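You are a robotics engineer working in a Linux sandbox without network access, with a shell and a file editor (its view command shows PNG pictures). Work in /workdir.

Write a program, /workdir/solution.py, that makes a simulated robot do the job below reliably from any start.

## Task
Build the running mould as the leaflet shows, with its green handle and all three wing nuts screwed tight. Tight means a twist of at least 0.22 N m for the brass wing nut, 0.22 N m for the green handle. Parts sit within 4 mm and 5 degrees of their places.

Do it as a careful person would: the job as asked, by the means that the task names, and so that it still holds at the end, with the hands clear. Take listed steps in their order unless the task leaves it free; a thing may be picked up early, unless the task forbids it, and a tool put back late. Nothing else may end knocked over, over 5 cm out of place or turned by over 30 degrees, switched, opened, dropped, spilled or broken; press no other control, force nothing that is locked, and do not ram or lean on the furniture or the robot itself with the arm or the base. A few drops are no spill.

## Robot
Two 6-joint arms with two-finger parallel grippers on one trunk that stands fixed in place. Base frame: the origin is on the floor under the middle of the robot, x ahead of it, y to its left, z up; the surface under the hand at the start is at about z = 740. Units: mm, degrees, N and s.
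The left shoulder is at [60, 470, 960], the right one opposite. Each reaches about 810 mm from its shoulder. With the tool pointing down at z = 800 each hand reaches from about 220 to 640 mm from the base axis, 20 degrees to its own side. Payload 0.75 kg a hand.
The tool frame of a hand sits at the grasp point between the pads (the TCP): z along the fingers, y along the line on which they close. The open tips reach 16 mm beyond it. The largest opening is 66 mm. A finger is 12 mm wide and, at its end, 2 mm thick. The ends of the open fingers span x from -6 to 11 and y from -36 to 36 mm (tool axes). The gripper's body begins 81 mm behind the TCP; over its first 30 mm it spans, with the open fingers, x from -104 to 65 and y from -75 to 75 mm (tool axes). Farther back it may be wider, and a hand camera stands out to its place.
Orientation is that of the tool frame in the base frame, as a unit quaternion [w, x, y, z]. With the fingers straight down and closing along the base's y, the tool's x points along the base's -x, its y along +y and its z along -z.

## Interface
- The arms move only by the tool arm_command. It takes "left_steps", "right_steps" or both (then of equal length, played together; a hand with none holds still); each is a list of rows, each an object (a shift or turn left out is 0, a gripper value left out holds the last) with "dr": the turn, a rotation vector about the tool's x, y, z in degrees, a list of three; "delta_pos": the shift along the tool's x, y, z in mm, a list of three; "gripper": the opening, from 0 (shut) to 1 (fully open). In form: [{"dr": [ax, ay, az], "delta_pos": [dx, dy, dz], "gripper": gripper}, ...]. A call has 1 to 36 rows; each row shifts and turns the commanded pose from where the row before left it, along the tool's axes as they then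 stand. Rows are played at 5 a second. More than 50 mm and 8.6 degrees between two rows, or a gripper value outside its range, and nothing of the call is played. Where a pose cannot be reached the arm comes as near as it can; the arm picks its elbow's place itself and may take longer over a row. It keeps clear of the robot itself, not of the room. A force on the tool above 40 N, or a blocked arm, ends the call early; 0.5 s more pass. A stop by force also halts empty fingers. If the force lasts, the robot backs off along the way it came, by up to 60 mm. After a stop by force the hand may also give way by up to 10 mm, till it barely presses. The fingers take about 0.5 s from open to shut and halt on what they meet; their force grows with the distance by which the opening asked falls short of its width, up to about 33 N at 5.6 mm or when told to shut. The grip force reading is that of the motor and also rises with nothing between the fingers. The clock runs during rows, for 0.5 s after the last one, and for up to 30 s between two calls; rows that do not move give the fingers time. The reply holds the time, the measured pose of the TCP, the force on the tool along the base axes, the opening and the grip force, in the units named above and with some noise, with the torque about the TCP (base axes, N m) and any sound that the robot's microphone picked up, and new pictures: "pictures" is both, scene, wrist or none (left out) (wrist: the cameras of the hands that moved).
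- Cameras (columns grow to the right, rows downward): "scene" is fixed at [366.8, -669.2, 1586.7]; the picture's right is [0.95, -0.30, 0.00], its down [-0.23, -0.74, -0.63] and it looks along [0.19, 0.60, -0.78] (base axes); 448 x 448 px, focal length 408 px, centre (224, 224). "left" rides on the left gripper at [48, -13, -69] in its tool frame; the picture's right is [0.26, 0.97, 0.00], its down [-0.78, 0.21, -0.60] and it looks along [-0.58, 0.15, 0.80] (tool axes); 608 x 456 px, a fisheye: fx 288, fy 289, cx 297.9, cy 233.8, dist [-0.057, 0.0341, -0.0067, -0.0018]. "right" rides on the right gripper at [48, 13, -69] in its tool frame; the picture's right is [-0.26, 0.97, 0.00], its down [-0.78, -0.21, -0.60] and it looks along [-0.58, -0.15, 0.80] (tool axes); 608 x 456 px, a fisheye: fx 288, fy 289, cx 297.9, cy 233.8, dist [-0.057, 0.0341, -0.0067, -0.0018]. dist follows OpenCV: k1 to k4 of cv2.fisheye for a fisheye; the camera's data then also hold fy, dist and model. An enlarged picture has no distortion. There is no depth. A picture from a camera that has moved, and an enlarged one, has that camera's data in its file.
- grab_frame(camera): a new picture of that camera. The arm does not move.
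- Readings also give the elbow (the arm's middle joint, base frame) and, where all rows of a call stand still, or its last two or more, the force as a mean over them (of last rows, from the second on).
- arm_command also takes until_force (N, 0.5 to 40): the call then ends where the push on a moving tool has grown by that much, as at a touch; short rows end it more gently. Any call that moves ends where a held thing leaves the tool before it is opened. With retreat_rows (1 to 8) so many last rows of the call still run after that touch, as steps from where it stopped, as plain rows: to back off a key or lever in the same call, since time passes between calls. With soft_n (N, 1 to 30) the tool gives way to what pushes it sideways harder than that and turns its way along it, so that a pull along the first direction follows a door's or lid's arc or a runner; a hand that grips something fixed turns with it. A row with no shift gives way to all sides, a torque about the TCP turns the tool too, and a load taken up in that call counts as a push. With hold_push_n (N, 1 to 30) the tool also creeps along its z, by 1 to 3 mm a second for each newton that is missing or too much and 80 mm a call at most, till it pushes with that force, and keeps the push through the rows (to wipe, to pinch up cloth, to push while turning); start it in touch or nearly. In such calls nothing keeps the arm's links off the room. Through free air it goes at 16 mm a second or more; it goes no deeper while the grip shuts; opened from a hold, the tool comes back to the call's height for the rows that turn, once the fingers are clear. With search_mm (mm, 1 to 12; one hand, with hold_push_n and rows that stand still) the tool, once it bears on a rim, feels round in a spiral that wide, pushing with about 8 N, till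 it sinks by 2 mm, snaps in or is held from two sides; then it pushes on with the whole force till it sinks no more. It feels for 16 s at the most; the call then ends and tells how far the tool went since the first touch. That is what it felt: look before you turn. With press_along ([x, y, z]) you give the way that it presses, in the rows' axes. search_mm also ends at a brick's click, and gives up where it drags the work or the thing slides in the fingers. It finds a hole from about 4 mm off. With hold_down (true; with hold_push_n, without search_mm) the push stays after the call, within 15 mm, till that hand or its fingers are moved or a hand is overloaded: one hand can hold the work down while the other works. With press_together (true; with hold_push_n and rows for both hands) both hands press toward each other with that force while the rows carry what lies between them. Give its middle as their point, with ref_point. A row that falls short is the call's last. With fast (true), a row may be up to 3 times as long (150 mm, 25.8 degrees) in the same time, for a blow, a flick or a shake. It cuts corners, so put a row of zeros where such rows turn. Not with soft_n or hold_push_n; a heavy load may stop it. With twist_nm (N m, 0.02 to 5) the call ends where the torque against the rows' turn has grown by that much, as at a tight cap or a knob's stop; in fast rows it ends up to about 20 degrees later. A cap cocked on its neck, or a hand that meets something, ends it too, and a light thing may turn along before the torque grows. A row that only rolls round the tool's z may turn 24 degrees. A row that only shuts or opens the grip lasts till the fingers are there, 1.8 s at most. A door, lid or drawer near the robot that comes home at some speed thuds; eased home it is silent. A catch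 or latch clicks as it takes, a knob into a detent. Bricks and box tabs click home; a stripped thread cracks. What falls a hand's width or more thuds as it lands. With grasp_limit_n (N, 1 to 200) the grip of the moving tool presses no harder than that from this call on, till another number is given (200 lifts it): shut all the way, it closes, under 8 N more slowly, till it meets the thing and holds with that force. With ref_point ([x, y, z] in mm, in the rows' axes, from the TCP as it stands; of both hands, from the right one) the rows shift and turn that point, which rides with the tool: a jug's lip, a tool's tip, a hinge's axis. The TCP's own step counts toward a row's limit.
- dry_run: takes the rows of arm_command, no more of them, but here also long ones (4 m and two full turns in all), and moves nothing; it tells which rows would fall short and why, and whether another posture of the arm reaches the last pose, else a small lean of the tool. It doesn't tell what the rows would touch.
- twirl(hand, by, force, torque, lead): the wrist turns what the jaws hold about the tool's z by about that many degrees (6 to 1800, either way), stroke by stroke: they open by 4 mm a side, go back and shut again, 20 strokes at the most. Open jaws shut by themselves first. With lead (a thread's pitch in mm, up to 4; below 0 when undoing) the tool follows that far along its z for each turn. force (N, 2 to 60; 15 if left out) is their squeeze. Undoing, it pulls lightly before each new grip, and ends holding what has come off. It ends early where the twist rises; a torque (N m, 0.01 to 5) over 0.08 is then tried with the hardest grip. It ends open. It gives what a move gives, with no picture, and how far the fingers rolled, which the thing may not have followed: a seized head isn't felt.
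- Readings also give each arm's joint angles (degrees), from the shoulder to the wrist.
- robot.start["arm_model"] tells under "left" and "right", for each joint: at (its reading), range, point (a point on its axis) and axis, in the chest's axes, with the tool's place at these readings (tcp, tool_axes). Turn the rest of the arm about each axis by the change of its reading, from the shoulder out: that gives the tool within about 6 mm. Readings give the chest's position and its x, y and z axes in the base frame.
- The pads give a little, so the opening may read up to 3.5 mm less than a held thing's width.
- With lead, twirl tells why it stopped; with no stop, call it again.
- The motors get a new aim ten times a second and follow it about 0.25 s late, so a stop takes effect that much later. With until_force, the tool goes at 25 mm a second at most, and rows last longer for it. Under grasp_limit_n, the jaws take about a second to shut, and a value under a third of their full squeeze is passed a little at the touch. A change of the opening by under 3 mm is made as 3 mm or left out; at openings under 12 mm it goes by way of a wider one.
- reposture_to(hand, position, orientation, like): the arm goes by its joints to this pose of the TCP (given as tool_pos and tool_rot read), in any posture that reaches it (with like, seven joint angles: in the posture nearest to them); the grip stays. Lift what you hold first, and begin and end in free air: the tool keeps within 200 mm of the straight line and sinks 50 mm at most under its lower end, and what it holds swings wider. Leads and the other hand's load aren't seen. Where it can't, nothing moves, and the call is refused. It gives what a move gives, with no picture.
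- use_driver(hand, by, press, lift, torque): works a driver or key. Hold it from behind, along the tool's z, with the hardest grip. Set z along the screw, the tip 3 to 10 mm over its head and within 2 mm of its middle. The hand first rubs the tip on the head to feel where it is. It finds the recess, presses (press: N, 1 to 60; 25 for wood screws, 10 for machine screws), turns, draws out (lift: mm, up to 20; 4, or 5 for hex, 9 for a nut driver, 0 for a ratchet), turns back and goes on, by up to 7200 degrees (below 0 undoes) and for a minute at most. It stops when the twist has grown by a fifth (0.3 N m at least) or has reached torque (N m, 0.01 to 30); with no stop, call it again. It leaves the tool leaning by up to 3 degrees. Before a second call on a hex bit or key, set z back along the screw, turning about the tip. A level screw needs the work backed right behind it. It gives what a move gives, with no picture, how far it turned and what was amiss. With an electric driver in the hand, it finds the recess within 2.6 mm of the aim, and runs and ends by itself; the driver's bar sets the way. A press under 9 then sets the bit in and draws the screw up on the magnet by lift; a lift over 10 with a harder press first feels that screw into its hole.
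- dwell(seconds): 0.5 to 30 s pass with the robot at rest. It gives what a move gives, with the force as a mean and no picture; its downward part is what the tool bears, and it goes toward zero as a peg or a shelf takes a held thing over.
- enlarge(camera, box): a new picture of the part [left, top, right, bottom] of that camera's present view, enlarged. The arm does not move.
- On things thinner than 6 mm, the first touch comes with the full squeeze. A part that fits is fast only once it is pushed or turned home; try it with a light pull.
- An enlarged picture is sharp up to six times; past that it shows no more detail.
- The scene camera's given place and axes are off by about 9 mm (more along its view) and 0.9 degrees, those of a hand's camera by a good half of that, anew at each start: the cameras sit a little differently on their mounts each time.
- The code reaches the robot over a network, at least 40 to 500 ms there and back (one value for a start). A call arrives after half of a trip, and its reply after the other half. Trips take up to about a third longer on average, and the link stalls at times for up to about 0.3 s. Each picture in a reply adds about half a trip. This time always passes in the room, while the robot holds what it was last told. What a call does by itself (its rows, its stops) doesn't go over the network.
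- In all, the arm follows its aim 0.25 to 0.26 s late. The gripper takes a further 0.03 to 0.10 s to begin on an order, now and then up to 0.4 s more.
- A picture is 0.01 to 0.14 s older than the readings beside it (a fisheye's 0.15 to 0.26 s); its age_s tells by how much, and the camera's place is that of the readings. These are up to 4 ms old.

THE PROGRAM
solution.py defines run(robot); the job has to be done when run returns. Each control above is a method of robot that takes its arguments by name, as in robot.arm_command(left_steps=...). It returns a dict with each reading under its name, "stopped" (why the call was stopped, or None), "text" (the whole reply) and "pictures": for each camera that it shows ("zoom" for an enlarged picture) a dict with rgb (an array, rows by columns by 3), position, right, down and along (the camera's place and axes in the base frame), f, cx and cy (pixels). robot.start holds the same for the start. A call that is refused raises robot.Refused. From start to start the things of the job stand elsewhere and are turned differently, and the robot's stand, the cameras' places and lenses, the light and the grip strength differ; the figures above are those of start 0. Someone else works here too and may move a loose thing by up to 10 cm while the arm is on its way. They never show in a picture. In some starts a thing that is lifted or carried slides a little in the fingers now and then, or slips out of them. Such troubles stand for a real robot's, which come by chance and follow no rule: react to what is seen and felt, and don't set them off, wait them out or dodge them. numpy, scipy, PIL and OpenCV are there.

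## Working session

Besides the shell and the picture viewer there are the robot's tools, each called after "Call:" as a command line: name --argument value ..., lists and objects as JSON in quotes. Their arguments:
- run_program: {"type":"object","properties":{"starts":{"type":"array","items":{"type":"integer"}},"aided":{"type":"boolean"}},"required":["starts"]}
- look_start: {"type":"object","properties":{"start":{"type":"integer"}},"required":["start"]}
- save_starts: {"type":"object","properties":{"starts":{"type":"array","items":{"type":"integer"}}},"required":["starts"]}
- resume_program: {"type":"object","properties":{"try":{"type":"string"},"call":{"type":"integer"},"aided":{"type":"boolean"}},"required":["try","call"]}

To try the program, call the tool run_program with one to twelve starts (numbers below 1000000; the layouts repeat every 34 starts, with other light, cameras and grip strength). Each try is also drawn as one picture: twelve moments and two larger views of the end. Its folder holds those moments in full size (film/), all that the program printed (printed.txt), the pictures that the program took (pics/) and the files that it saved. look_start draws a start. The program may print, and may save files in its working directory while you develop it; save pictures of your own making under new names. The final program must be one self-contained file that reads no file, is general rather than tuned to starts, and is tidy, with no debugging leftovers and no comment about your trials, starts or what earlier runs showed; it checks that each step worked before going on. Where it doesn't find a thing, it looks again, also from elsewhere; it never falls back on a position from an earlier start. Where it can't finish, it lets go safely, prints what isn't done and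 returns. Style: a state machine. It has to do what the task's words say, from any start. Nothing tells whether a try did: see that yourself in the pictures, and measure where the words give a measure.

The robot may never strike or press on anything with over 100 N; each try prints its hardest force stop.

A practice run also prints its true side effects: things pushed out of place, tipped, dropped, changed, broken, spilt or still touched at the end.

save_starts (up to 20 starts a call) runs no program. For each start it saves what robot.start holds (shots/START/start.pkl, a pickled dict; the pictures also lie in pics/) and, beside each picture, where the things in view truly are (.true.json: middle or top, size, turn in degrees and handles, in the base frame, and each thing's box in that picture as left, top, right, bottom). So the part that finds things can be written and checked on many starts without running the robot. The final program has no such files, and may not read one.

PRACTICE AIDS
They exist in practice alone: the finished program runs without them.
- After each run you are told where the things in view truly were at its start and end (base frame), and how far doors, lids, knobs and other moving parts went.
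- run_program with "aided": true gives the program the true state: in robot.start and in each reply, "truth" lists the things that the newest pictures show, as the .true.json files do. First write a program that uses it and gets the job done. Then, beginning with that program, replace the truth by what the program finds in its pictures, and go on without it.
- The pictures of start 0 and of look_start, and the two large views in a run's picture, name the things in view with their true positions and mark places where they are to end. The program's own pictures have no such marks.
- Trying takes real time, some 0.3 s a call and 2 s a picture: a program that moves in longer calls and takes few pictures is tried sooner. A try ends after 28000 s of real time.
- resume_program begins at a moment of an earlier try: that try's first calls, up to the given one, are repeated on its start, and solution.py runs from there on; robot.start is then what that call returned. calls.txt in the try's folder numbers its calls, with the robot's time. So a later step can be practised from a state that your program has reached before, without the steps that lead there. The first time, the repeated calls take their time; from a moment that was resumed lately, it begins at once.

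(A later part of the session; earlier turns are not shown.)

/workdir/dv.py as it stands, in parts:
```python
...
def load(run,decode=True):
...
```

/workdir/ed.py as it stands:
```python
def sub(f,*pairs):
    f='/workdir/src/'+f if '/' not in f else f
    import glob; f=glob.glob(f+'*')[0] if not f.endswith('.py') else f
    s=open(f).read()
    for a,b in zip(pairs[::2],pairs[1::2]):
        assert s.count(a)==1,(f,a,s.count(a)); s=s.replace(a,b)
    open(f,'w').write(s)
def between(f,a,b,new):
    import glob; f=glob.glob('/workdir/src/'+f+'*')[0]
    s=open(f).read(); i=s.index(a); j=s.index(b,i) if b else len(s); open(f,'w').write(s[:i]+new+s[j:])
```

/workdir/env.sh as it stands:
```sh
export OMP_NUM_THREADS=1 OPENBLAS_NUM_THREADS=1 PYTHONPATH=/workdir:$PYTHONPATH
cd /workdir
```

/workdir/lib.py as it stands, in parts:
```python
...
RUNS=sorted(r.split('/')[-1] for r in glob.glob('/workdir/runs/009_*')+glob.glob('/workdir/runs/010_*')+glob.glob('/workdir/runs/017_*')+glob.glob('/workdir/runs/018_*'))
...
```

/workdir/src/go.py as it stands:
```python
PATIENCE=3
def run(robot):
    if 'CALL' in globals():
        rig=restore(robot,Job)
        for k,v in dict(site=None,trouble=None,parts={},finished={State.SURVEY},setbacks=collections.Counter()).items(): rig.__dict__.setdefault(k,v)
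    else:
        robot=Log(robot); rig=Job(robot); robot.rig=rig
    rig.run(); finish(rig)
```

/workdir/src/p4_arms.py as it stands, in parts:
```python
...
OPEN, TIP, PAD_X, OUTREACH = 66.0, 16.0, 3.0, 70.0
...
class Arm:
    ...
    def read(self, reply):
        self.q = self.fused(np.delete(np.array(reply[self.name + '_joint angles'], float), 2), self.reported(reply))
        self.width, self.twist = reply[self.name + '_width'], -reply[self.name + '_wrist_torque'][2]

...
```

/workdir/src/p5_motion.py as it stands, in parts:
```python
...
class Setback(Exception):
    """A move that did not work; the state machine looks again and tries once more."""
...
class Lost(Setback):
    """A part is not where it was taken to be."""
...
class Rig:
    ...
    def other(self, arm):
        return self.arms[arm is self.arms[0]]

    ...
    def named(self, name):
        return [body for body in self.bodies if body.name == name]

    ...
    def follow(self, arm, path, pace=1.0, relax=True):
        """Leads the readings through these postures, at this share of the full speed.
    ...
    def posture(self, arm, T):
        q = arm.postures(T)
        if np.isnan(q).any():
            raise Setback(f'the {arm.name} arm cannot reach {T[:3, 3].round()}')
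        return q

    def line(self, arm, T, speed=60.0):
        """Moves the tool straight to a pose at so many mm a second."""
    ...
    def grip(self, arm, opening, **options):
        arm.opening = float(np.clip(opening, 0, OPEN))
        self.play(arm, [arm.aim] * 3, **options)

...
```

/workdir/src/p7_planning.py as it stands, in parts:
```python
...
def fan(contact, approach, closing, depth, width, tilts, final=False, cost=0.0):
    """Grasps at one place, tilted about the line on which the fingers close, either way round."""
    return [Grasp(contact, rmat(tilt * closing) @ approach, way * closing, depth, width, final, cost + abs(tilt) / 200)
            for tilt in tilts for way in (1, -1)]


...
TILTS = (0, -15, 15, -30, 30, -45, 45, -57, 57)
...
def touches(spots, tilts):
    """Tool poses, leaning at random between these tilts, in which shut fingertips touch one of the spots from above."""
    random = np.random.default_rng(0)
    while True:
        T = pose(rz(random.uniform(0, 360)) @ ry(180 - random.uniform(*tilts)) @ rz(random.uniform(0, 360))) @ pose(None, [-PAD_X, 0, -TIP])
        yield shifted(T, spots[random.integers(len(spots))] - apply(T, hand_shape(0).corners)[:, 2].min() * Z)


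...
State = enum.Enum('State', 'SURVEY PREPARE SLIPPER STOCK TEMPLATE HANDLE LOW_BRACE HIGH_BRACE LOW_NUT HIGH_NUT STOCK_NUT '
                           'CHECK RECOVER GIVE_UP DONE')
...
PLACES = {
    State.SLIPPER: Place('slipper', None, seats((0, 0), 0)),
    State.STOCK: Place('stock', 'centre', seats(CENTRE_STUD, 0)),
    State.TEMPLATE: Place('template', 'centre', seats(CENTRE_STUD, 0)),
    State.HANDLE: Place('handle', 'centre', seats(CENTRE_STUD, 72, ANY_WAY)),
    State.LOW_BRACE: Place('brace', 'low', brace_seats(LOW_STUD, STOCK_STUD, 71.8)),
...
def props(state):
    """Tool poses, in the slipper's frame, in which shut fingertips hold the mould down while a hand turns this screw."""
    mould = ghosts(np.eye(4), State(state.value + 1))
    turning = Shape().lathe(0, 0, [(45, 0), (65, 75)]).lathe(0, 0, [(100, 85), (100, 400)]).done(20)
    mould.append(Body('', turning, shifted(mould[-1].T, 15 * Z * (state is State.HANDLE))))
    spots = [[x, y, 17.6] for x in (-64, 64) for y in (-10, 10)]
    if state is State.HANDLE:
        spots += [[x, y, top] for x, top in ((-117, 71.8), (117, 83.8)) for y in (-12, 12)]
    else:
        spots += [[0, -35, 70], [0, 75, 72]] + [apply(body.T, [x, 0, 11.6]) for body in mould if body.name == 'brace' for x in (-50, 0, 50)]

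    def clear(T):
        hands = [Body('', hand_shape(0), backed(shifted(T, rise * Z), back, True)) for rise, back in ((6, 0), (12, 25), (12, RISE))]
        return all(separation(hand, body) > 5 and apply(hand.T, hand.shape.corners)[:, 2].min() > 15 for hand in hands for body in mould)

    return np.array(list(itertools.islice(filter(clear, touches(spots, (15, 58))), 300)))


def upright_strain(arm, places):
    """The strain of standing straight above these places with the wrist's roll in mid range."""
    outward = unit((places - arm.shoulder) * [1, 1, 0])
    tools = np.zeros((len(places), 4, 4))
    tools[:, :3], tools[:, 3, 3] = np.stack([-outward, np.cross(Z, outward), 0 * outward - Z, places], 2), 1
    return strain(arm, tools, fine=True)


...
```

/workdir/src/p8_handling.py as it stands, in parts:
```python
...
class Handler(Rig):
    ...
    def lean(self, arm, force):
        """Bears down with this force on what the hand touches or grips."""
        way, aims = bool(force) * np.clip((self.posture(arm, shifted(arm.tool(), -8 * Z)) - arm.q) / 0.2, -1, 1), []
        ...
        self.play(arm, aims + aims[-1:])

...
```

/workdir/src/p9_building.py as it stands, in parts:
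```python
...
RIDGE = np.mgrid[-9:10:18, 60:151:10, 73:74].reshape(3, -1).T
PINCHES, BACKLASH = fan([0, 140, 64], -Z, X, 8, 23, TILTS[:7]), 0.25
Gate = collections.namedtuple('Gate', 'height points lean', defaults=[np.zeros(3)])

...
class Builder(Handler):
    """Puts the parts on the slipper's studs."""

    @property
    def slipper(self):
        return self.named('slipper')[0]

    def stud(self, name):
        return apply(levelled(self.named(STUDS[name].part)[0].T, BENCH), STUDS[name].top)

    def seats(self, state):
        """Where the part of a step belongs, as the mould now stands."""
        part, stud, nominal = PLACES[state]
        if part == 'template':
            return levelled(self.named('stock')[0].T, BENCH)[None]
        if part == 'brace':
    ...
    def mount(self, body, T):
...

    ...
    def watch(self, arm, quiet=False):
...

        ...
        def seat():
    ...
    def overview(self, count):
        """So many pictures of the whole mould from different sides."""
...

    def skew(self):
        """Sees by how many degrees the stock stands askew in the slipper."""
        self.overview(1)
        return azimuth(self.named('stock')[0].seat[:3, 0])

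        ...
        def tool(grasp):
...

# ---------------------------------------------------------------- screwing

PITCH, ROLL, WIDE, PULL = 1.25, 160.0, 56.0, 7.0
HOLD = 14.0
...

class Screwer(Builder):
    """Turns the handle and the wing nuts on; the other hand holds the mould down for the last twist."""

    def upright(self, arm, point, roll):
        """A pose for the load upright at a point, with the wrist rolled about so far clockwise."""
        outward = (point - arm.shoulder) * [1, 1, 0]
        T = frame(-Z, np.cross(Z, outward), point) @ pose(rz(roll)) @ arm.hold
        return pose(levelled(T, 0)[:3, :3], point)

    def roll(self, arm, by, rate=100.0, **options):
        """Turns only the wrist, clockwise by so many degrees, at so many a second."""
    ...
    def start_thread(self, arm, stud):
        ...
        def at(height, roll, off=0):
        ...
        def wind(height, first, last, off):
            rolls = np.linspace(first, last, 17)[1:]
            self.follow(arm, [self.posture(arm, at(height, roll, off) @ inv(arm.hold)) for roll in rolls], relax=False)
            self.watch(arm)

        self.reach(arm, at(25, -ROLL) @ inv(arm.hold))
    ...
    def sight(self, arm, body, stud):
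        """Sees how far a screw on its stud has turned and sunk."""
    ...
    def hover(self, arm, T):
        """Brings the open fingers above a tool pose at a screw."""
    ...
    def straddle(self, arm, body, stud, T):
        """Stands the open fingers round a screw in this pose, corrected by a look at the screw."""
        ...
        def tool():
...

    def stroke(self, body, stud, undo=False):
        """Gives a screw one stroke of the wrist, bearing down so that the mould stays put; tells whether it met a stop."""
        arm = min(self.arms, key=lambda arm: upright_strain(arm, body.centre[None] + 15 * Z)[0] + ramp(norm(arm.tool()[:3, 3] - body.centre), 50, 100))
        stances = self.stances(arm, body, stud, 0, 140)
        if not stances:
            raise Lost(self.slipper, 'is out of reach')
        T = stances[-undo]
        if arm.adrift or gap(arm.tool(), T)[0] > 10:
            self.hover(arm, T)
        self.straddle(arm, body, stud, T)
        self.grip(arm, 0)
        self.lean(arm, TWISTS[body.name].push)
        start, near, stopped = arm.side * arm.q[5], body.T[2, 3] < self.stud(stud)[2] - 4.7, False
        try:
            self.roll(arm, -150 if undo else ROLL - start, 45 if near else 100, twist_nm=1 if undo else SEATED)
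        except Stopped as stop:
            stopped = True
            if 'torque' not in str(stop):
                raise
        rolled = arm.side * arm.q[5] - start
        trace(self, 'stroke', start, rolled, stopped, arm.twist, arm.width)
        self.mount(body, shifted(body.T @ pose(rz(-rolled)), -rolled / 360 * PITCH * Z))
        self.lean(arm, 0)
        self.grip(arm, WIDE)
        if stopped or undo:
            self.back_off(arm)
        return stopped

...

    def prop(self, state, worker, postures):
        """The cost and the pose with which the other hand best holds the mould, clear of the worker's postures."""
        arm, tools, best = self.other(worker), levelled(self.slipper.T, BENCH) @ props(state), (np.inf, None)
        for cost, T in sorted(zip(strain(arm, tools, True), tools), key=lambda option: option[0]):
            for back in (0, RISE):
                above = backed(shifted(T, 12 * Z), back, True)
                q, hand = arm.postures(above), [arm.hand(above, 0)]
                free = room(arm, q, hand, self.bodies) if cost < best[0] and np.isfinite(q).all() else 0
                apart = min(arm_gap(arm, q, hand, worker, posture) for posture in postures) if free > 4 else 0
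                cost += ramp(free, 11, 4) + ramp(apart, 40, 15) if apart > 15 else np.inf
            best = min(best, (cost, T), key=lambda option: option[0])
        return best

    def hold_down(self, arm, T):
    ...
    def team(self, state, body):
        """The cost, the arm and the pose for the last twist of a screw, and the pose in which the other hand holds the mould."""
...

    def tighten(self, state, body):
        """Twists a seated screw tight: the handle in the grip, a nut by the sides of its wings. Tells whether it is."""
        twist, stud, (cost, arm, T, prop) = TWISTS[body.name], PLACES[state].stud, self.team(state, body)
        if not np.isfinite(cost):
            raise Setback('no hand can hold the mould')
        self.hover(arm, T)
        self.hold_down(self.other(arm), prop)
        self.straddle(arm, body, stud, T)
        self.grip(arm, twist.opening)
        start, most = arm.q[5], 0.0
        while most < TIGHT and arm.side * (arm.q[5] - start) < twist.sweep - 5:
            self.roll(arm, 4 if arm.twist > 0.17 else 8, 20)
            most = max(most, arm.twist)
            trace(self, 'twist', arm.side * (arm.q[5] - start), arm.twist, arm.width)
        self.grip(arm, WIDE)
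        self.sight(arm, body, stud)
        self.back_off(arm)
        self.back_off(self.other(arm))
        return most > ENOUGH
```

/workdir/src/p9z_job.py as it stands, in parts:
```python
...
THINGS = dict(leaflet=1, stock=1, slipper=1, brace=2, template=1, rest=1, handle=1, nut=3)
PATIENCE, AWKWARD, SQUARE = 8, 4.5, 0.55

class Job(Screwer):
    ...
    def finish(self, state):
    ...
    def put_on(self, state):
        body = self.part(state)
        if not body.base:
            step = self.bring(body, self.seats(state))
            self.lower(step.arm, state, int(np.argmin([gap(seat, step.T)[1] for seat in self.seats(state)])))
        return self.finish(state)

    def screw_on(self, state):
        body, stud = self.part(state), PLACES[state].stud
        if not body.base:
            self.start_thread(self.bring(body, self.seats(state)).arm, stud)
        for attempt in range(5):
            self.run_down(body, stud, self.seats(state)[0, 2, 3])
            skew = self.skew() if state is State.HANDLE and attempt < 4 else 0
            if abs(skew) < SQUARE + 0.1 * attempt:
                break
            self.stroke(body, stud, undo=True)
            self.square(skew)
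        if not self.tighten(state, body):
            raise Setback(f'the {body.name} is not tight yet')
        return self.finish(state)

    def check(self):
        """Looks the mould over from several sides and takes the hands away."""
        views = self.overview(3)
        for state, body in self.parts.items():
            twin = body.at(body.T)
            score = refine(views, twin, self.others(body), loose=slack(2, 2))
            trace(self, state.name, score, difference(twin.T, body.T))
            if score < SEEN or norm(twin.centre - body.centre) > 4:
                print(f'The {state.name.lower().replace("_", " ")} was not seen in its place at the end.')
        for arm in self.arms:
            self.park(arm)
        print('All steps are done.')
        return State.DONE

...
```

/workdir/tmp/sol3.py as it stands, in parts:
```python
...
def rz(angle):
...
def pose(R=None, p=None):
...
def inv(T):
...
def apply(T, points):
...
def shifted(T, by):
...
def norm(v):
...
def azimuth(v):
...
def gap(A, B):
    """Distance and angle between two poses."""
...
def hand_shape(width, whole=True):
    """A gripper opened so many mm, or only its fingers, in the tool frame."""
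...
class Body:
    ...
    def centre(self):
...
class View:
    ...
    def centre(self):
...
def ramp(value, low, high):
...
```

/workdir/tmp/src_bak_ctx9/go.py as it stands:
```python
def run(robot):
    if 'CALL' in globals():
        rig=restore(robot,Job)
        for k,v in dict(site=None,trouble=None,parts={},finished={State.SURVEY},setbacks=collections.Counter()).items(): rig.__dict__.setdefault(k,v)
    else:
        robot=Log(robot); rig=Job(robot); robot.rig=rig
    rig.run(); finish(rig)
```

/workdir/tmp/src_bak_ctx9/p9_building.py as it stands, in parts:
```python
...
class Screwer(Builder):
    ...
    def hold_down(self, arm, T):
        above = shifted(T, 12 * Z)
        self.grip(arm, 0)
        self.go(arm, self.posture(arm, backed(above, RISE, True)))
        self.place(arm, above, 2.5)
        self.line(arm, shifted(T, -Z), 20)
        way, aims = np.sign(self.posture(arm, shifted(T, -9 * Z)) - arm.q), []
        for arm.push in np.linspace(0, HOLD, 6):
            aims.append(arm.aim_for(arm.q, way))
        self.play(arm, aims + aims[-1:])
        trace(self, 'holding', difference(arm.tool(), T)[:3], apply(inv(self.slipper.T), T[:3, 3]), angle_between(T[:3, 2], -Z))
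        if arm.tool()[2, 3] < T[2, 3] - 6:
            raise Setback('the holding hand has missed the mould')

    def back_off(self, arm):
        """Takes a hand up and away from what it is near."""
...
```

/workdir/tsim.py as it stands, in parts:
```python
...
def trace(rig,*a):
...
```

```bash
. /workdir/env.sh; cd /workdir; grep -nE '==|twist|pressing|stock yaw' runs/039_start3/trace.txt | awk 'NR<75' | cut -c1-130 | awk '/==|twist|pressing/ || NR%4==0'; cat src/x0.py | head -70; cat mk.py; cat src/dev1.py
```

```text
1:[384] == HANDLE
13:[409] track 0.78 597 [ 0.96 -0.41  0.04 -0.32] stock yaw -0.09
23:[427] track 0.75 572 [-1.09  0.63 -0.17 -1.55] stock yaw 0.52
32:[460] pressing [ 1.35  0.97 -6.28] 57.08
34:[460] == RECOVER
36:[533] == HANDLE
42:[556] pressing [-3.93 -0.86 -0.11] 39.80
47:[566] twist True 8.73 0.24 34.30
48:[569] track 0.79 631 [ 0.08  0.03  0.39 -0.33] stock yaw 0.52
50:[573] == LOW_BRACE
53:[575] == RECOVER
54:[647] == LOW_BRACE
61:[663] track 0.84 409 [-0.25  0.32  0.08  0.14] stock yaw 1.52
88:[739] == HIGH_BRACE
95:[756] track 0.80 431 [-0.14 -0.66 -0.04  0.12] stock yaw 1.60
109:[789] == RECOVER
112:[871] == HIGH_BRACE
119:[889] track 0.79 477 [ 0.83 -0.39  0.11  0.1 ] stock yaw 1.60
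141:[944] track 0.75 503 [-0.07  0.04  0.09  0.12] stock yaw 1.60
164:[1001] track 0.72 497 [0.03 0.09 0.07 0.  ] stock yaw 1.60
189:[1064] track 0.72 495 [ 0.03 -0.03  0.12  0.06] stock yaw 1.60
214:[1127] track 0.76 485 [-0.05 -0.03  0.08 -0.1 ] stock yaw 1.60
221:[1139] == RECOVER
224:[1220] == HIGH_BRACE
231:[1237] track 0.80 479 [ 0.54 -0.86  0.08  0.1 ] stock yaw 1.60
255:[1298] track 0.74 509 [-0.15  0.09  0.12  0.03] stock yaw 1.60
278:[1355] track 0.73 510 [-0.34 -0.14  0.1  -0.03] stock yaw 1.60
303:[1418] track 0.72 502 [-0.01 -0.    0.13  0.  ] stock yaw 1.60
329:[1484] track 0.73 493 [0.1  0.1  0.13 0.02] stock yaw 1.60
336:[1496] == GIVE_UP
def nearest(rig,name,p): return min((b for b in rig.bodies if b.name==name),key=lambda b:norm(b.centre[:2]-p))
def zoom(rig,arm,p,r):
    cam=arm.camera(); v=View(dict(rgb=np.zeros((456,608,3)),f=288,cx=298,cy=234,dist=[-0.057,0.0341,-0.0067,-0.0018]),cam)
    u=v.project(p); h=288*r/norm(p-cam[:3,3]); box=np.clip([u[0]-h,u[1]-h,u[0]+h,u[1]+h],0,[607,455,607,455])
    pic=rig.call('enlarge',camera=arm.name,box=[int(b) for b in box])['pictures']['zoom']
    return View(pic,arm.camera()@inv(arm.chain(arm.q)[2]@arm.mount)@picture_pose(pic),[arm.hand(whole=False)])
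def rest_of(rig,b): return [o for o in rig.bodies if o is not b]
def xlook(rig,arm,b,slack=None):
    rig.play(arm,[arm.aim]*2); v=rig.view(arm); old=b.T; s=refine([v],b,rest_of(rig,b),slack=slack)
    say(rig,'look',b.name,f'{s:.2f}',difference(b.T,old),b.centre); return v
def xpick(rig,arm,b,g,rise=45,**opt):
    T=b.T@g.T; rig.grip(arm,g.opening); rig.go(arm,rig.posture(arm,shifted(T,-rise*way_in(T)))); xlook(rig,arm,b)
    T=b.T@g.T; N=shifted(T,-14*way_in(T)); rig.line(arm,N); say(rig,'near',difference(arm.tool(),N)); m=rig.settle(arm,N); say(rig,'settled',m,difference(arm.tool(),N),arm.trim)
    xlook(rig,arm,b); T=b.T@g.T
    rig.line(arm,T,30); say(rig,'down',difference(arm.tool(),T)); m=rig.settle(arm,T,0.8,2); say(rig,'settled',m,difference(arm.tool(),T))
    rig.grip(arm,0,**opt); say(rig,'gripped',arm.width,rig.robot.last[arm.name+'_grip_force'],difference(arm.tool(),T),arm.force)
    arm.load,arm.hold=b,inv(g.T); H=inv(arm.tool())@b.T; arm.hold=pose(arm.hold[:3,:3],[H[0,3],arm.hold[1,3],H[2,3]]) if b.name in('nut','handle') else H
    rig.line(arm,shifted(arm.tool(),rise*Z)); xinspect(rig,arm)
def xinspect(rig,arm):
    b=arm.load; rig.play(arm,[arm.aim]*2); v=rig.view(arm); b.T=arm.tool(v.q)@arm.hold; old=arm.hold
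    s=refine([v],b,rest_of(rig,b),slack=np.array([2,2,2,4,4,4.])); arm.hold=inv(arm.tool(v.q))@b.T
    say(rig,'inspect',b.name,f'{s:.2f}',difference(arm.hold,old),arm.width); return v
def xput(rig,arm,P,rise=45,press=1.0):
    b=arm.load; T=P@inv(arm.hold); rig.go(arm,rig.posture(arm,shifted(T,rise*Z))); xinspect(rig,arm)
    T=P@inv(arm.hold); N=shifted(T,6*Z); rig.line(arm,N); m=rig.settle(arm,N); say(rig,'settled',m,difference(arm.tool(),N))
    rig.line(arm,shifted(T,-press*Z),15); say(rig,'down',difference(arm.tool(),T),arm.force)
    b.T=P; xrelease(rig,arm,rise); xlook(rig,arm,b)
def xrelease(rig,arm,rise=45):
    rig.grip(arm,min(arm.width+17,66)); arm.load=None; rig.line(arm,shifted(arm.tool(),-rise*way_in(arm.tool())))
def best(rig,arm,P,gs,skip=()):
    o=[]
    for g in gs:
        for p in (P if isinstance(P,list) else [P]):
            q=arm.postures(p@g.T); q2=arm.postures(shifted(p@g.T,50*Z))
            if np.isnan(q+q2).any(): continue
            c=rig.clearance(arm,q,g.opening,skip=skip,loaded=False)
            if c>0.3: o.append((abs(q[3])/200+abs(q[5])/300+g.cost+max(0,30-q[4])/20,g,p))
    o.sort(key=lambda t:t[0]); return o[0][1],o[0][2]
def show(steps): return ' '.join(f"{s.arm.name[0]}{'SGDA'[s.kind]}({s.T[0,3]:.0f},{s.T[1,3]:.0f}|t{angle_between((s.T@s.grasp.T)[:3,2],-Z):.0f})" for s in steps)
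def held(arm,g):
    h=Grasp.__new__(Grasp); h.__dict__.update(g.__dict__); h.T=inv(arm.hold); arm.grasp=h
def xbring(rig,b,goals,pics=False):
    for _ in range(8):
        steps=Plan(rig,b,goals).steps(); s=steps[0]; say(rig,show(steps)); o=rig.other(s.arm)
        if s.kind==START:
            rig.go(o,PARK); b.T=s.T; xpick(rig,s.arm,b,s.grasp); held(s.arm,s.grasp)
            if pics: zoom(rig,s.arm,b.centre,32)
        elif s.kind==DOWN: xput(rig,s.arm,s.T)
        elif s.kind==AIR: xhand(rig,s,steps[1])
        else: return steps
def part(rig,n): return [b for b in rig.bodies if b.name==n][0]
def xboth(rig,arm,others):
    b=arm.load; rig.play(arm,[arm.aim]*1); v=rig.view(arm); b.T=arm.tool(v.q)@arm.hold; old={o:o.T for o in others+[b]}
    r=fit([v],{b:np.array([2,2,2,4,4,4.]),**{o:np.array([2,2,.3,.3,.3,2]) for o in others}},[o for o in rig.bodies if o is not b and o not in others],(6,3,2))
    arm.hold=inv(arm.tool(v.q))@b.T
    say(rig,'both',*[f'{o.name} {r[o][0]:.2f}/{r[o][1]} {difference(o.T,old[o])}' for o in old]); return v
def xwhere(rig,arm,P,tag):
    D=inv(P)@arm.tool()@arm.hold; say(rig,tag,D[:3,3],rvec(D),'F',arm.force,'w',arm.width)
def xhand(rig,s,t):
    a,c,g=s.arm,t.arm,t.grasp; b=a.load
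    rig.go(c,PARK); rig.go(a,rig.posture(a,s.T@inv(a.hold))); xinspect(rig,a)
    rig.grip(c,g.opening); rig.go(c,rig.posture(c,backed(b.T@g.T,45,True)))
    for back in (45,14):
        N=backed(b.T@g.T,back,True); rig.line(c,N); m=rig.settle(c,N,1.0,3); say(rig,'settled',m)
        rig.play(c,[c.aim]); v=rig.view(c); old=b.T; sc=refine([v],b,rest_of(rig,b),slack=np.array([2,2,2,2,2,2.])); say(rig,'taker sees',sc,difference(b.T,old)); a.hold=inv(a.tool())@b.T
    T=b.T@g.T; rig.line(c,T,30); m=rig.settle(c,T,1,2); say(rig,'in',difference(c.tool(),T)); rig.grip(c,0); say(rig,'taken',c.width,a.width,a.force,c.force)
    c.hold=inv(c.tool())@b.T; c.load=b; a.load=None; rig.grip(a,min(a.width+17,66)); rig.line(a,backed(a.tool(),50,True)); xinspect(rig,c); held(c,g); rig.go(a,PARK)
"""python mk.py exp.py RUN CALL : builds solution.py that resumes with the state after that call"""
from lib import *
exp,run,call=sys.argv[1],sys.argv[2],int(sys.argv[3])
L=dv.load(run,False)
nxt=[d for d in L if d['_n']==call+1 and d.get('_before')]
if nxt: st=nxt[0]['_before']
if nxt and int(run[:3])<25 and call!=70:
    rig=thaw(st,Log.__new__(Log)); base=[r for r in RUNS if r.split('_')[1]==run.split('_')[1]][0]
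    for a,e in zip(rig.arms,pickle.load(open(f'runs/{base}/cal.pkl','rb'))[0]): a.errors=e
    st=freeze(rig)
if call==70 or not nxt:
    assert call==70
    rig=rig_of(run)
    st=freeze(rig)
src=''.join(open(f).read() for f in sorted(glob.glob('src/p[1-9]*.py')))+open('src/dev1.py').read()
open('solution.py','w').write(src+f'CALL={call}\nSTATE={base64.b64encode(st)!r}\n'+''.join(open(f).read() for f in exp.split(',')))
print(len(st),'bytes of state')
import pickle, time, io, base64, zlib
np.set_printoptions(precision=2,suppress=True,linewidth=170)
class _P(pickle.Pickler):
    def persistent_id(s,o):
        if isinstance(o,type) and globals().get(o.__name__) is o and o.__module__==Arm.__module__: return ('g',o.__name__)
        if isinstance(o,Log): return ('robot',0)
        if isinstance(o,(View,Exception)): return ('view',0)
        if isinstance(o,np.ndarray) and o.ndim==3 and o.dtype==np.uint8: return ('img',o.shape)
        if isinstance(o,Shape):
            for k,v in SHAPES.items():
                if v is o: return ('shape',k)
class _U(pickle.Unpickler):
    def persistent_load(s,p): return Exception if p[1] in ('Lost','Stuck') else globals()[p[1]] if p[0]=='g' else s.robot if p[0]=='robot' else None if p[0]=='view' else np.broadcast_to(np.uint8(0),p[1]) if p[0]=='img' else SHAPES[p[1]]
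def freeze(o):
    f=io.BytesIO(); _P(f).dump(o); return zlib.compress(f.getvalue())
def thaw(b,robot):
    u=_U(io.BytesIO(zlib.decompress(b))); u.robot=robot; return u.load()
class Log:
    def __init__(s,robot,n=0):
        s.r=robot; s.n=n; s.Refused=robot.Refused; s.start=robot.start; s.rig=None; s.add('start',{},robot.start,None)
    def add(s,name,kw,r,state):
        d={k:v for k,v in r.items() if k not in('pictures','text')}; d['_before']=state
        d['text']=r.get('text')
        d['pictures']={c:{k:(v if k!='rgb' else cv2.imencode('.png',v)[1]) for k,v in p.items()} for c,p in (r.get('pictures') or {}).items()}
        with open('log.pkl','ab') as f: pickle.dump((s.n,name,kw,d),f)
        s.n+=1; s.last=r
    def __getattr__(s,name):
        def f(**kw):
            state=freeze(s.rig) if s.rig else None
            r=getattr(s.r,name)(**kw); s.add(name,kw,r,state)
            for a in s.rig.arms if s.rig else []:
                if a.name+'_steps' in kw or kw.get('hand')==a.name: a.was=(a.aim,a.sent,bool(r.get('stopped')))
            return r
        return f
def restore(robot,cls=None):
    robot=Log(robot,CALL); rig=thaw(base64.b64decode(STATE),robot); robot.rig=rig
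    if cls: rig.__class__=cls
    for a in rig.arms:
        a.read(robot.start); a.push=getattr(a,'push',0.0); a.illusion=getattr(a,'illusion',np.zeros(3)); rig.failures=getattr(rig,'failures',collections.Counter())
        if not hasattr(a,'sent'): a.told(a.aim); a.adrift=True
        elif a.adrift and hasattr(a,'was'): a.aim,a.sent,a.adrift=a.was
    return rig
def say(rig,*a):
    with open('trace.txt','a') as f: print(f'[{rig.robot.n-1}]',*a,file=f)
def finish(rig): rig.robot.dwell(seconds=0.5)
def trace(rig,*a):
    if 'last' in getattr(rig.robot,'__dict__',{}) and not getattr(rig,'quiet',0): say(rig,*[f'{x:.2f}' if isinstance(x,float) else x for x in a])
def show(steps): return ' '.join(f"{s.arm.name[0]}{'SGDA'[s.kind]}({s.T[0,3]:.0f},{s.T[1,3]:.0f}|t{angle_between((s.T@s.grasp.T)[:3,2],-Z):.0f})" for s in steps)
def blame(e):
    import traceback
    tb=traceback.extract_tb(e.__traceback__)
    s=type(e).__name__+' '+'>'.join(f'{f.name}:{f.lineno}' for f in tb[1:])
    if not isinstance(e,Setback): print(s); raise e
    return s+' : '+str(e)
```

```bash
. /workdir/env.sh; cd /workdir; sed -n '62,108p;119,140p' runs/039_start3/trace.txt | cut -c1-130
```

```text
[666] inspect brace 0.91 [ 0.    0.01 -0.04  0.02  0.   -0.  ] 22.80 [0. 0. 0.]
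[666] track 0.83 427 [-0.05  0.31  0.16 -0.07] stock yaw 1.67
[669] feed [ 0.4 -0.4 36.8] tip -179.6
[672] feed [-0.9  0.1 35.2] tip -179.6
[675] feed [-0.7  0.1 33.5] tip -179.6
[678] feed [ 0.6  0.3 32.1] tip -179.6
[681] feed [ 0.2 -0.2 31.2] tip -179.4
[684] feed [ 0.8  0.2 28.4] tip -179.4
[687] feed [ 1.1 -0.1 26. ] tip -179.4
[690] feed [ 0.9  0.9 24.3] [ 0.9  0.7 25.2] tip -179.4
[693] feed [ 1.1  0.2 23.4] [ 1.1  0.3 24.7] tip -179.4
[696] feed [ 0.8 -0.4 22.5] [ 0.8 -0.  23.4] tip -179.4
[699] feed [ 0.9  0.6 21.3] [ 0.9  0.5 22.3] tip -179.4
[702] feed [ 0.7 -0.2 20.8] [ 0.7  0.2 21.1] tip -179.4
[705] feed [ 0.6  0.5 18.7] [ 0.6  0.7 18.9] tip -179.4
[708] feed [ 0.5 -0.2 16.9] [ 0.5  0.  16.7] tip -179.4
[711] feed [ 0.6  0.4 14.5] [ 0.6  0.5 15.1] tip -179.4
[714] feed [ 0.6  0.1 13.3] [ 0.6 -0.2 13.7] tip -179.4
[717] feed [ 0.6  0.2 10.5] [ 0.6  0.8 10.9] tip -179.4
[720] feed [0.4 0.2 7.3] [ 0.4 -0.2  7.9] tip -179.4
[723] feed [ 0.7 -0.4  4.2] [0.7 0.5 4.7] tip -179.5
[726] feed [ 0.7 -0.2  1.4] [ 0.7 -0.6  2. ] tip -179.5
[729] feed [ 0.2 -0.4  1. ] [ 0.2 -0.5  0.7] tip -179.3
[732] feed [ 0.5 -0.4  0.7] [ 0.5 -0.4  0.5] tip -179.0
[735] feed [ 0.6 -0.5  0.9] [ 0.6 -0.5  0.5] tip -178.9
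[739] track 0.84 654 [-0.09 -0.39  0.27  0.  ] stock yaw 1.60
[739] == HIGH_BRACE
[739] brace rS(590,-457|t0) rG(280,-140|t0)
[743] confirm brace 0.89 [ 0.85 -0.13 -0.01 -0.04  0.01  0.12]
[746] confirm brace 0.75 [ 0.12  0.02 -0.02 -0.02  0.03  0.08]
[752] inspect brace 0.89 [-0.95 -0.22  1.51  1.39 -0.91 -0.26] 22.80 [0. 0. 0.]
[752] brace rG(280,-140|t2)
[756] inspect brace 0.86 [ 0.57  0.   -0.08  0.12 -0.26 -0.1 ] 22.80 [0. 0. 0.]
[756] track 0.80 431 [-0.14 -0.66 -0.04  0.12] stock yaw 1.60
[759] inspect brace 0.82 [ 0.28  0.01 -0.06  0.08 -0.13 -0.03] 22.80 [0. 0. 0.]
[759] track 0.84 468 [ 0.09  0.06 -0.05 -0.06] stock yaw 1.60
[762] feed [-0.5 -0.8 25.5] [-0.5 -0.2 25.9] tip 178.6
[765] feed [ 0.3  0.3 23.4] [ 0.3  0.4 23.9] tip 178.6
[768] feed [-0.  -0.5 21.4] [-0.  -0.4 21.2] tip 178.6
[771] feed [-0.5  0.4 19.9] [-0.5  0.6 19.7] tip 178.6
[774] feed [ 1.  -1.  17.3] [ 1.  -0.9 17.3] tip 178.7
[777] feed [ 0.1  0.7 15.9] [ 0.1  0.9 15.4] tip 178.7
[780] feed [ 1.  -0.6 15.5] [ 1.  -0.2 15.1] tip 179.0
[783] feed [ 1.1 -0.7 15.1] [ 1.1  0.1 12.2] tip -180.0
[786] feed [ 1.2 -1.2 15.7] [ 1.1 -0.7 10.4] tip -178.3
[789] feed [ 1.2 -1.  15.7] [ 1.2 -0.8 13.3] tip -177.3
[789] Setback put_on:2436>lower:2099 : the brace does not go home
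[889] track 0.79 477 [ 0.83 -0.39  0.11  0.1 ] stock yaw 1.60
[893] inspect brace 0.87 [-0.09  0.02 -0.03 -0.03  0.05  0.01] 22.80 [0. 0. 0.]
[893] track 0.75 460 [-0.02  0.17  0.2   0.02] stock yaw 1.60
[896] feed [ 0.8 -0.3 24.8] [ 0.8 -0.8 24.8] tip -179.2
[899] feed [ 1.1 -0.3 21.8] [ 1.1 -0.8 21. ] tip -179.2
[902] feed [-0.2  0.1 19.1] [-0.2  0.3 18.9] tip -179.3
[905] feed [ 0.2  0.3 18. ] [ 0.2  0.3 18. ] tip -179.3
[908] feed [-0.4  0.9 18. ] [-0.4  0.9 15.8] tip 179.9
[911] feed [-0.3  0.5 17.9] [-0.2 -0.5 12.8] tip 178.5
[914] inspect brace 0.84 [-0.01  0.02 -0.05 -0.03  0.03  0.01] 22.80 [0. 0. 0.]
[914] track 0.76 493 [-0.21  0.12  0.18  0.01] stock yaw 1.60
[917] feed [-1.1 -1.  19.9] [-1.1 -0.8 20.2] tip 178.5
[920] feed [ 0.4  0.1 18. ] [ 0.4 -0.5 17.7] tip 178.6
[923] feed [ 0.3  0.3 17.8] [ 0.3 -0.2 16.6] tip 178.1
[926] feed [-0.4  0.7 17.9] [-0.4  0.6 14.2] tip 176.9
[929] inspect brace 0.84 [ 0.59 -0.48  1.34  0.4  -1.09 -0.3 ] 22.80 [0. 0. 0.]
[929] track 0.75 508 [ 0.09 -0.09  0.2  -0.01] stock yaw 1.60
[932] feed [-0.9  2.2 20.3] [-0.9  1.6 19.6] tip 175.8
[935] feed [-1.2  0.3 18.4] [-1.2 -0.3 19. ] tip 175.9
[938] feed [-0.8  0.9 18.3] [-0.8  0.4 18. ] tip 175.7
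[941] feed [-0.4 -0.1 18.4] [-0.3 -0.6 15.1] tip 174.6
[944] inspect brace 0.85 [-0.14  0.01 -0.08  0.07  0.1   0.01] 22.80 [0. 0. 0.]
```

```bash
. /workdir/env.sh; cd /workdir; cat ed.py; cat > tmp/e1.py <<'E'
from ed import *
sub('p4',"-reply[self.name + '_wrist_torque'][2]","reply[self.name + '_wrist_torque'][2]")
sub('p7',"""        yield shifted(T, spots[random.integers(len(spots))] - apply(T, hand_shape(0).corners)[:, 2].min() * Z)
""","""        corners = hand_shape(0).corners
        yield shifted(T, spots[random.integers(len(spots))] - apply(T, corners[corners[:, 2] == TIP])[:, 2].min() * Z)
""")
sub('p7',"""    spots = [[x, y, 17.6] for x in (-64, 64) for y in (-10, 10)]
    if state is State.HANDLE:
        spots += [[x, y, top] for x, top in ((-117, 71.8), (117, 83.8)) for y in (-12, 12)]
    else:
        spots += [[0, -35, 70], [0, 75, 72]] + [apply(body.T, [x, 0, 11.6]) for body in mould if body.name == 'brace' for x in (-50, 0, 50)]
""","""    if state is State.HANDLE:
        spots = [[x, y, top] for x, top in ((-118.5, 71.8), (118.5, 83.8)) for y in (-11, 11)]
    else:
        spots = [[x, y, 17.6] for x in (-64, 64) for y in (-10, 10)] + [[0, -35, 70], [0, 75, 72]]
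        spots += [apply(body.T, [x, 0, 11.6]) for body in mould if body.name == 'brace' for x in (-50, 0, 50)]
""")
sub('p8',"T[2, 3] - 6:","T[2, 3] - 4:")
sub('p9_',"PINCHES, BACKLASH = fan([0, 140, 64], -Z, X, 8, 23, TILTS[:7]), 0.25\n","")
between('p9_',"    def skew(self):","\n\n# ---------------------------------------------------------------- screwing","""    @property
    def skew(self):
        \"\"\"By how many degrees the stock was last seen to stand askew in the slipper.\"\"\"
        return azimuth(self.named('stock')[0].seat[:3, 0])
""")
between('p9_',"PITCH, ROLL, WIDE, PULL","\n\nclass Screwer","""PITCH, ROLL, WIDE, PULL, HOLD = 1.25, 160.0, 56.0, 7.0, 16.0
SEATED, BITING, ENOUGH, TIGHT = 0.07, 0.27, 0.55, 0.66
SQUARE, STOCK_FOOT = 0.3, 155.0
Twist = collections.namedtuple('Twist', 'push short behind deeper opening sweep strokes')
TWISTS = dict(nut=Twist(3, -9, 80, 2, 22, 110, 1), handle=Twist(12, 0.7, 0, 0, 0, 140, 5))
""")
sub('p9_',"""            rolls = np.linspace(first, last, 17)[1:]
            self.follow(arm, [self.posture(arm, at(height, roll, off) @ inv(arm.hold)) for roll in rolls], relax=False)
            self.watch(arm)
""","""            path = [self.posture(arm, at(height, roll, off) @ inv(arm.hold)) for roll in np.linspace(first, last, 17)[1:]]
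            arm.push = TWISTS[body.name].push * (last > first)
            self.follow(arm, path, relax=False)
            self.lean(arm, 0)
            self.watch(arm)
""")
between('p9_',"    def stroke(self","    def prop(self","""    def clasp(self, body, stud, liking):
        \"\"\"Grips a screw on its stud in the stance that is most to this liking; returns the arm.\"\"\"
        arm = min(self.arms, key=lambda arm: upright_strain(arm, body.centre[None] + 15 * Z)[0] + ramp(norm(arm.tool()[:3, 3] - body.centre), 50, 100))
        stances = self.stances(arm, body, stud, 0, 0)
        if not stances:
            raise Lost(self.slipper, 'is out of reach')
        T = max(stances, key=liking) if liking else stances[0]
        if arm.adrift or gap(arm.tool(), T)[0] > 10:
            self.hover(arm, T)
        self.straddle(arm, body, stud, T)
        self.grip(arm, 0)
        return arm

    def release(self, arm, body, start):
        \"\"\"Lets go of a screw that has turned with the wrist from this angle on.\"\"\"
        rolled = arm.side * (arm.q[5] - start)
        trace(self, 'stroke', start, rolled, arm.twist, arm.width)
        self.mount(body, shifted(body.T @ pose(rz(-rolled)), -rolled / 360 * PITCH * Z))
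        self.lean(arm, 0)
        self.grip(arm, WIDE)

    def run_down(self, body, stud, seat):
        \"\"\"Turns a nut down till it meets its seat at this height, the handle till just short of it.

        The hand bears down meanwhile, so that the thread does not lift the mould.
        \"\"\"
        floor = seat + TWISTS[body.name].short
        for _ in range(14):
            if body.T[2, 3] < floor + 0.15:
                return
            arm, stopped = self.clasp(body, stud, None), False
            self.lean(arm, TWISTS[body.name].push)
            start, height = arm.q[5], body.T[2, 3]
            try:
                self.roll(arm, np.clip((height - floor) / PITCH * 360, 0, ROLL - arm.side * start), 45 if height < seat + 2.3 else 100, twist_nm=SEATED)
            except Stopped as stop:
                stopped = True
                if 'torque' not in str(stop):
                    raise
            self.release(arm, body, start)
            if stopped:
                self.back_off(arm)
                if body.T[2, 3] < seat + 1.2:
                    return
        raise Setback(f'the {body.name} does not come down on its seat')

    def square(self, handle):
        \"\"\"Shifts the mould by its loose handle, so that the stock swings square on its far foot; the braces need that.\"\"\"
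        arm = self.clasp(handle, 'centre', lambda T: -T[:3, 0] @ self.slipper.T[:3, 1])
        for _ in range(5):
            self.watch(arm)
            if abs(self.skew) < SQUARE:
                break
            self.line(arm, shifted(arm.tool(), -np.radians(self.skew) * STOCK_FOOT * self.slipper.T[:3, 0]), 15)
        self.grip(arm, WIDE)

""")
between('p9_',"    def tighten(self",None,'''    def wrench(self, state, body, undo=False):
        """Twists a screw tight, or slackens it, while the mould is held: the handle in the grip, a nut by the sides of its wings."""
        twist, stud, (cost, arm, T, prop) = TWISTS[body.name], PLACES[state].stud, self.team(state, body)
        if not np.isfinite(cost):
            raise Setback('no hand can hold the mould')
        T, most, hard = T @ pose(rz(twist.sweep * undo)), 0.0, 0
        self.hover(arm, T)
        self.hold_down(self.other(arm), prop)
        for _ in range(2 if undo else twist.strokes):
            self.straddle(arm, body, stud, T)
            self.grip(arm, twist.opening)
            self.lean(arm, twist.push * (not twist.opening))
            start = arm.q[5]
            while most < TIGHT and hard < 18 and abs(arm.q[5] - start) < twist.sweep - 8:
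                self.roll(arm, -22 if undo else 4 if arm.twist > BITING else 10, 25)
                most, hard = max(most, arm.twist), hard + (arm.twist > BITING)
                trace(self, 'twist', arm.side * (arm.q[5] - start), arm.twist, arm.width)
            self.release(arm, body, start)
            if most > ENOUGH or hard == 18:
                break
        self.sight(arm, body, stud)
        self.back_off(arm)
        self.back_off(self.other(arm))
        if not undo and most < ENOUGH:
            raise Setback(f'the {body.name} is not tight yet')
''')
between('p9z',"        for attempt in range(5):\n            self.run_down","        return self.finish(state)\n\n    def check","""        self.run_down(body, stud, self.seats(state)[0, 2, 3])
        if state is State.HANDLE:
            self.clamp(body)
        else:
            self.wrench(state, body)
""")
sub('p9z',"    def check(self):",'''    def clamp(self, handle):
        """Tightens the handle, and does so anew if it has clamped the stock askew."""
        for attempt in range(4):
            if attempt:
                self.wrench(State.HANDLE, handle, undo=True)
            self.square(handle)
            self.wrench(State.HANDLE, handle)
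            self.overview(2)
            if abs(self.skew) < ASKEW + 0.1 * attempt:
                return

    def check(self):''')
sub('p9z',"PATIENCE, AWKWARD, SQUARE = 8, 4.5, 0.55","PATIENCE, AWKWARD, ASKEW = 8, 4.5, 0.8")
E
python tmp/e1.py; tail -32 src/p9_building.py | head -8; grep -n "skew" tsim.py
```

```text
def sub(f,*pairs):
    f='/workdir/src/'+f if '/' not in f else f
    import glob; f=glob.glob(f+'*')[0] if not f.endswith('.py') else f
    s=open(f).read()
    for a,b in zip(pairs[::2],pairs[1::2]):
        assert s.count(a)==1,(f,a,s.count(a)); s=s.replace(a,b)
    open(f,'w').write(s)
def between(f,a,b,new):
    import glob; f=glob.glob('/workdir/src/'+f+'*')[0]
    s=open(f).read(); i=s.index(a); j=s.index(b,i) if b else len(s); open(f,'w').write(s[:i]+new+s[j:])
                swept = arm.postures(np.array([T @ pose(rz(roll)) for roll in np.linspace(0, twist.sweep, 4)] + [shifted(T, RISE * Z)]))
                cost = upright_strain(arm, T[None, :3, 3])[0]
                if np.isfinite(swept).all() and all(cost + 0.5 < option[0] for option in options):
                    holding, prop = self.prop(state, arm, swept)
                    options.append((cost + holding, arm, shifted(T, -twist.deeper * Z), prop))
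        return min(options, key=lambda option: option[0], default=(np.inf, None, None, None))

    def wrench(self, state, body, undo=False):
```

```bash
. /workdir/env.sh; cd /workdir; cat > t_h6.py <<'E'
from lib import *
for run in RUNS:
    if not run.startswith(('009','010')): continue
    L=dv.load(run,False); out=[]
    for side in ('left','right'):
        v=[]
        for d in L:
            if d['_name']=='arm_command' and side+'_steps' in d['_kw']:
                w,x,y,z=d[side+'_tool_rot']; R=Rotation.from_quat([x,y,z,w]).as_matrix()
                v.append(abs(np.array(d[side+'_wrist_torque'])@R[:,2]))
        out+=[np.percentile(v,50),np.percentile(v,90)]
    print(run,np.array(out))
E
timeout 300 python t_h6.py; python mk.py src/go.py 038_start3 384
```

```text
009_start0 [0.05 0.09 0.08 0.1 ]
009_start1 [0.05 0.09 0.06 0.1 ]
010_start3 [0.06 0.1  0.06 0.11]
010_start5 [0.06 0.11 0.08 0.11]
010_start7 [0.07 0.1  0.08 0.11]
010_start9 [0.07 0.1  0.06 0.09]
010_start11 [0.05 0.08 0.07 0.11]
010_start13 [0.05 0.1  0.05 0.09]
010_start17 [0.05 0.1  0.06 0.11]
010_start20 [0.04 0.07 0.05 0.08]
010_start24 [0.06 0.09 0.06 0.1 ]
010_start27 [0.05 0.09 0.06 0.1 ]
010_start30 [0.07 0.12 0.08 0.1 ]
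010_start33 [0.07 0.11 0.06 0.09]
5955 bytes of state
```

Call:
resume_program --try "038_start3" --call 384 --aided true

```text
start 3: the program ran to its end; ended at 2448 s after 1022 calls; force stops 0; side effects: none; picture: runs/041_start3/film.png
truly, at the start (base frame, mm): mould slipper middle [386.0, 17.0, 791.0], turned 76.0 degrees; mould stock middle [596.0, 116.0, 791.0], turned -118.0 degrees; zinc template middle [625.0, 407.0, 748.0], turned 168.0 degrees; red brace middle [616.0, -127.0, 746.0], turned 118.0 degrees; red brace middle [588.0, -460.0, 746.0], turned 127.0 degrees; green handle middle [434.0, -368.0, 757.0], turned 63.0 degrees; brass wing nut middle [442.0, -301.0, 748.0], turned -173.0 degrees; brass wing nut middle [363.0, -382.0, 748.0], turned -8.0 degrees; brass wing nut middle [461.0, -242.0, 748.0], turned -119.0 degrees; template rest middle [581.0, 295.0, 781.0], turned -104.0 degrees
truly, at the end (base frame, mm): mould slipper middle [340.0, -77.0, 791.0], turned -103.0 degrees; mould stock middle [402.0, -91.0, 791.0], turned -103.0 degrees; zinc template middle [414.0, -93.0, 777.0], turned -103.0 degrees; red brace middle [420.0, -38.0, 818.0], turned 129.0 degrees; red brace middle [396.0, -146.0, 830.0], turned -155.0 degrees; green handle middle [348.0, -79.0, 834.0], turned 92.0 degrees; brass wing nut middle [364.0, 30.0, 834.0], turned -99.0 degrees; brass wing nut middle [609.0, -41.0, 746.0], turned 110.0 degrees
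LOW_NUT: no free way for the right arm
STOCK_NUT: the nut was not gripped as meant: the fingers closed to 0 mm
STOCK_NUT: the nut could not be reached: the fingers met something
STOCK_NUT: the nut was left on its stud: the right arm cannot reach [ 475. -110.  858.]
Not done: stock nut
```

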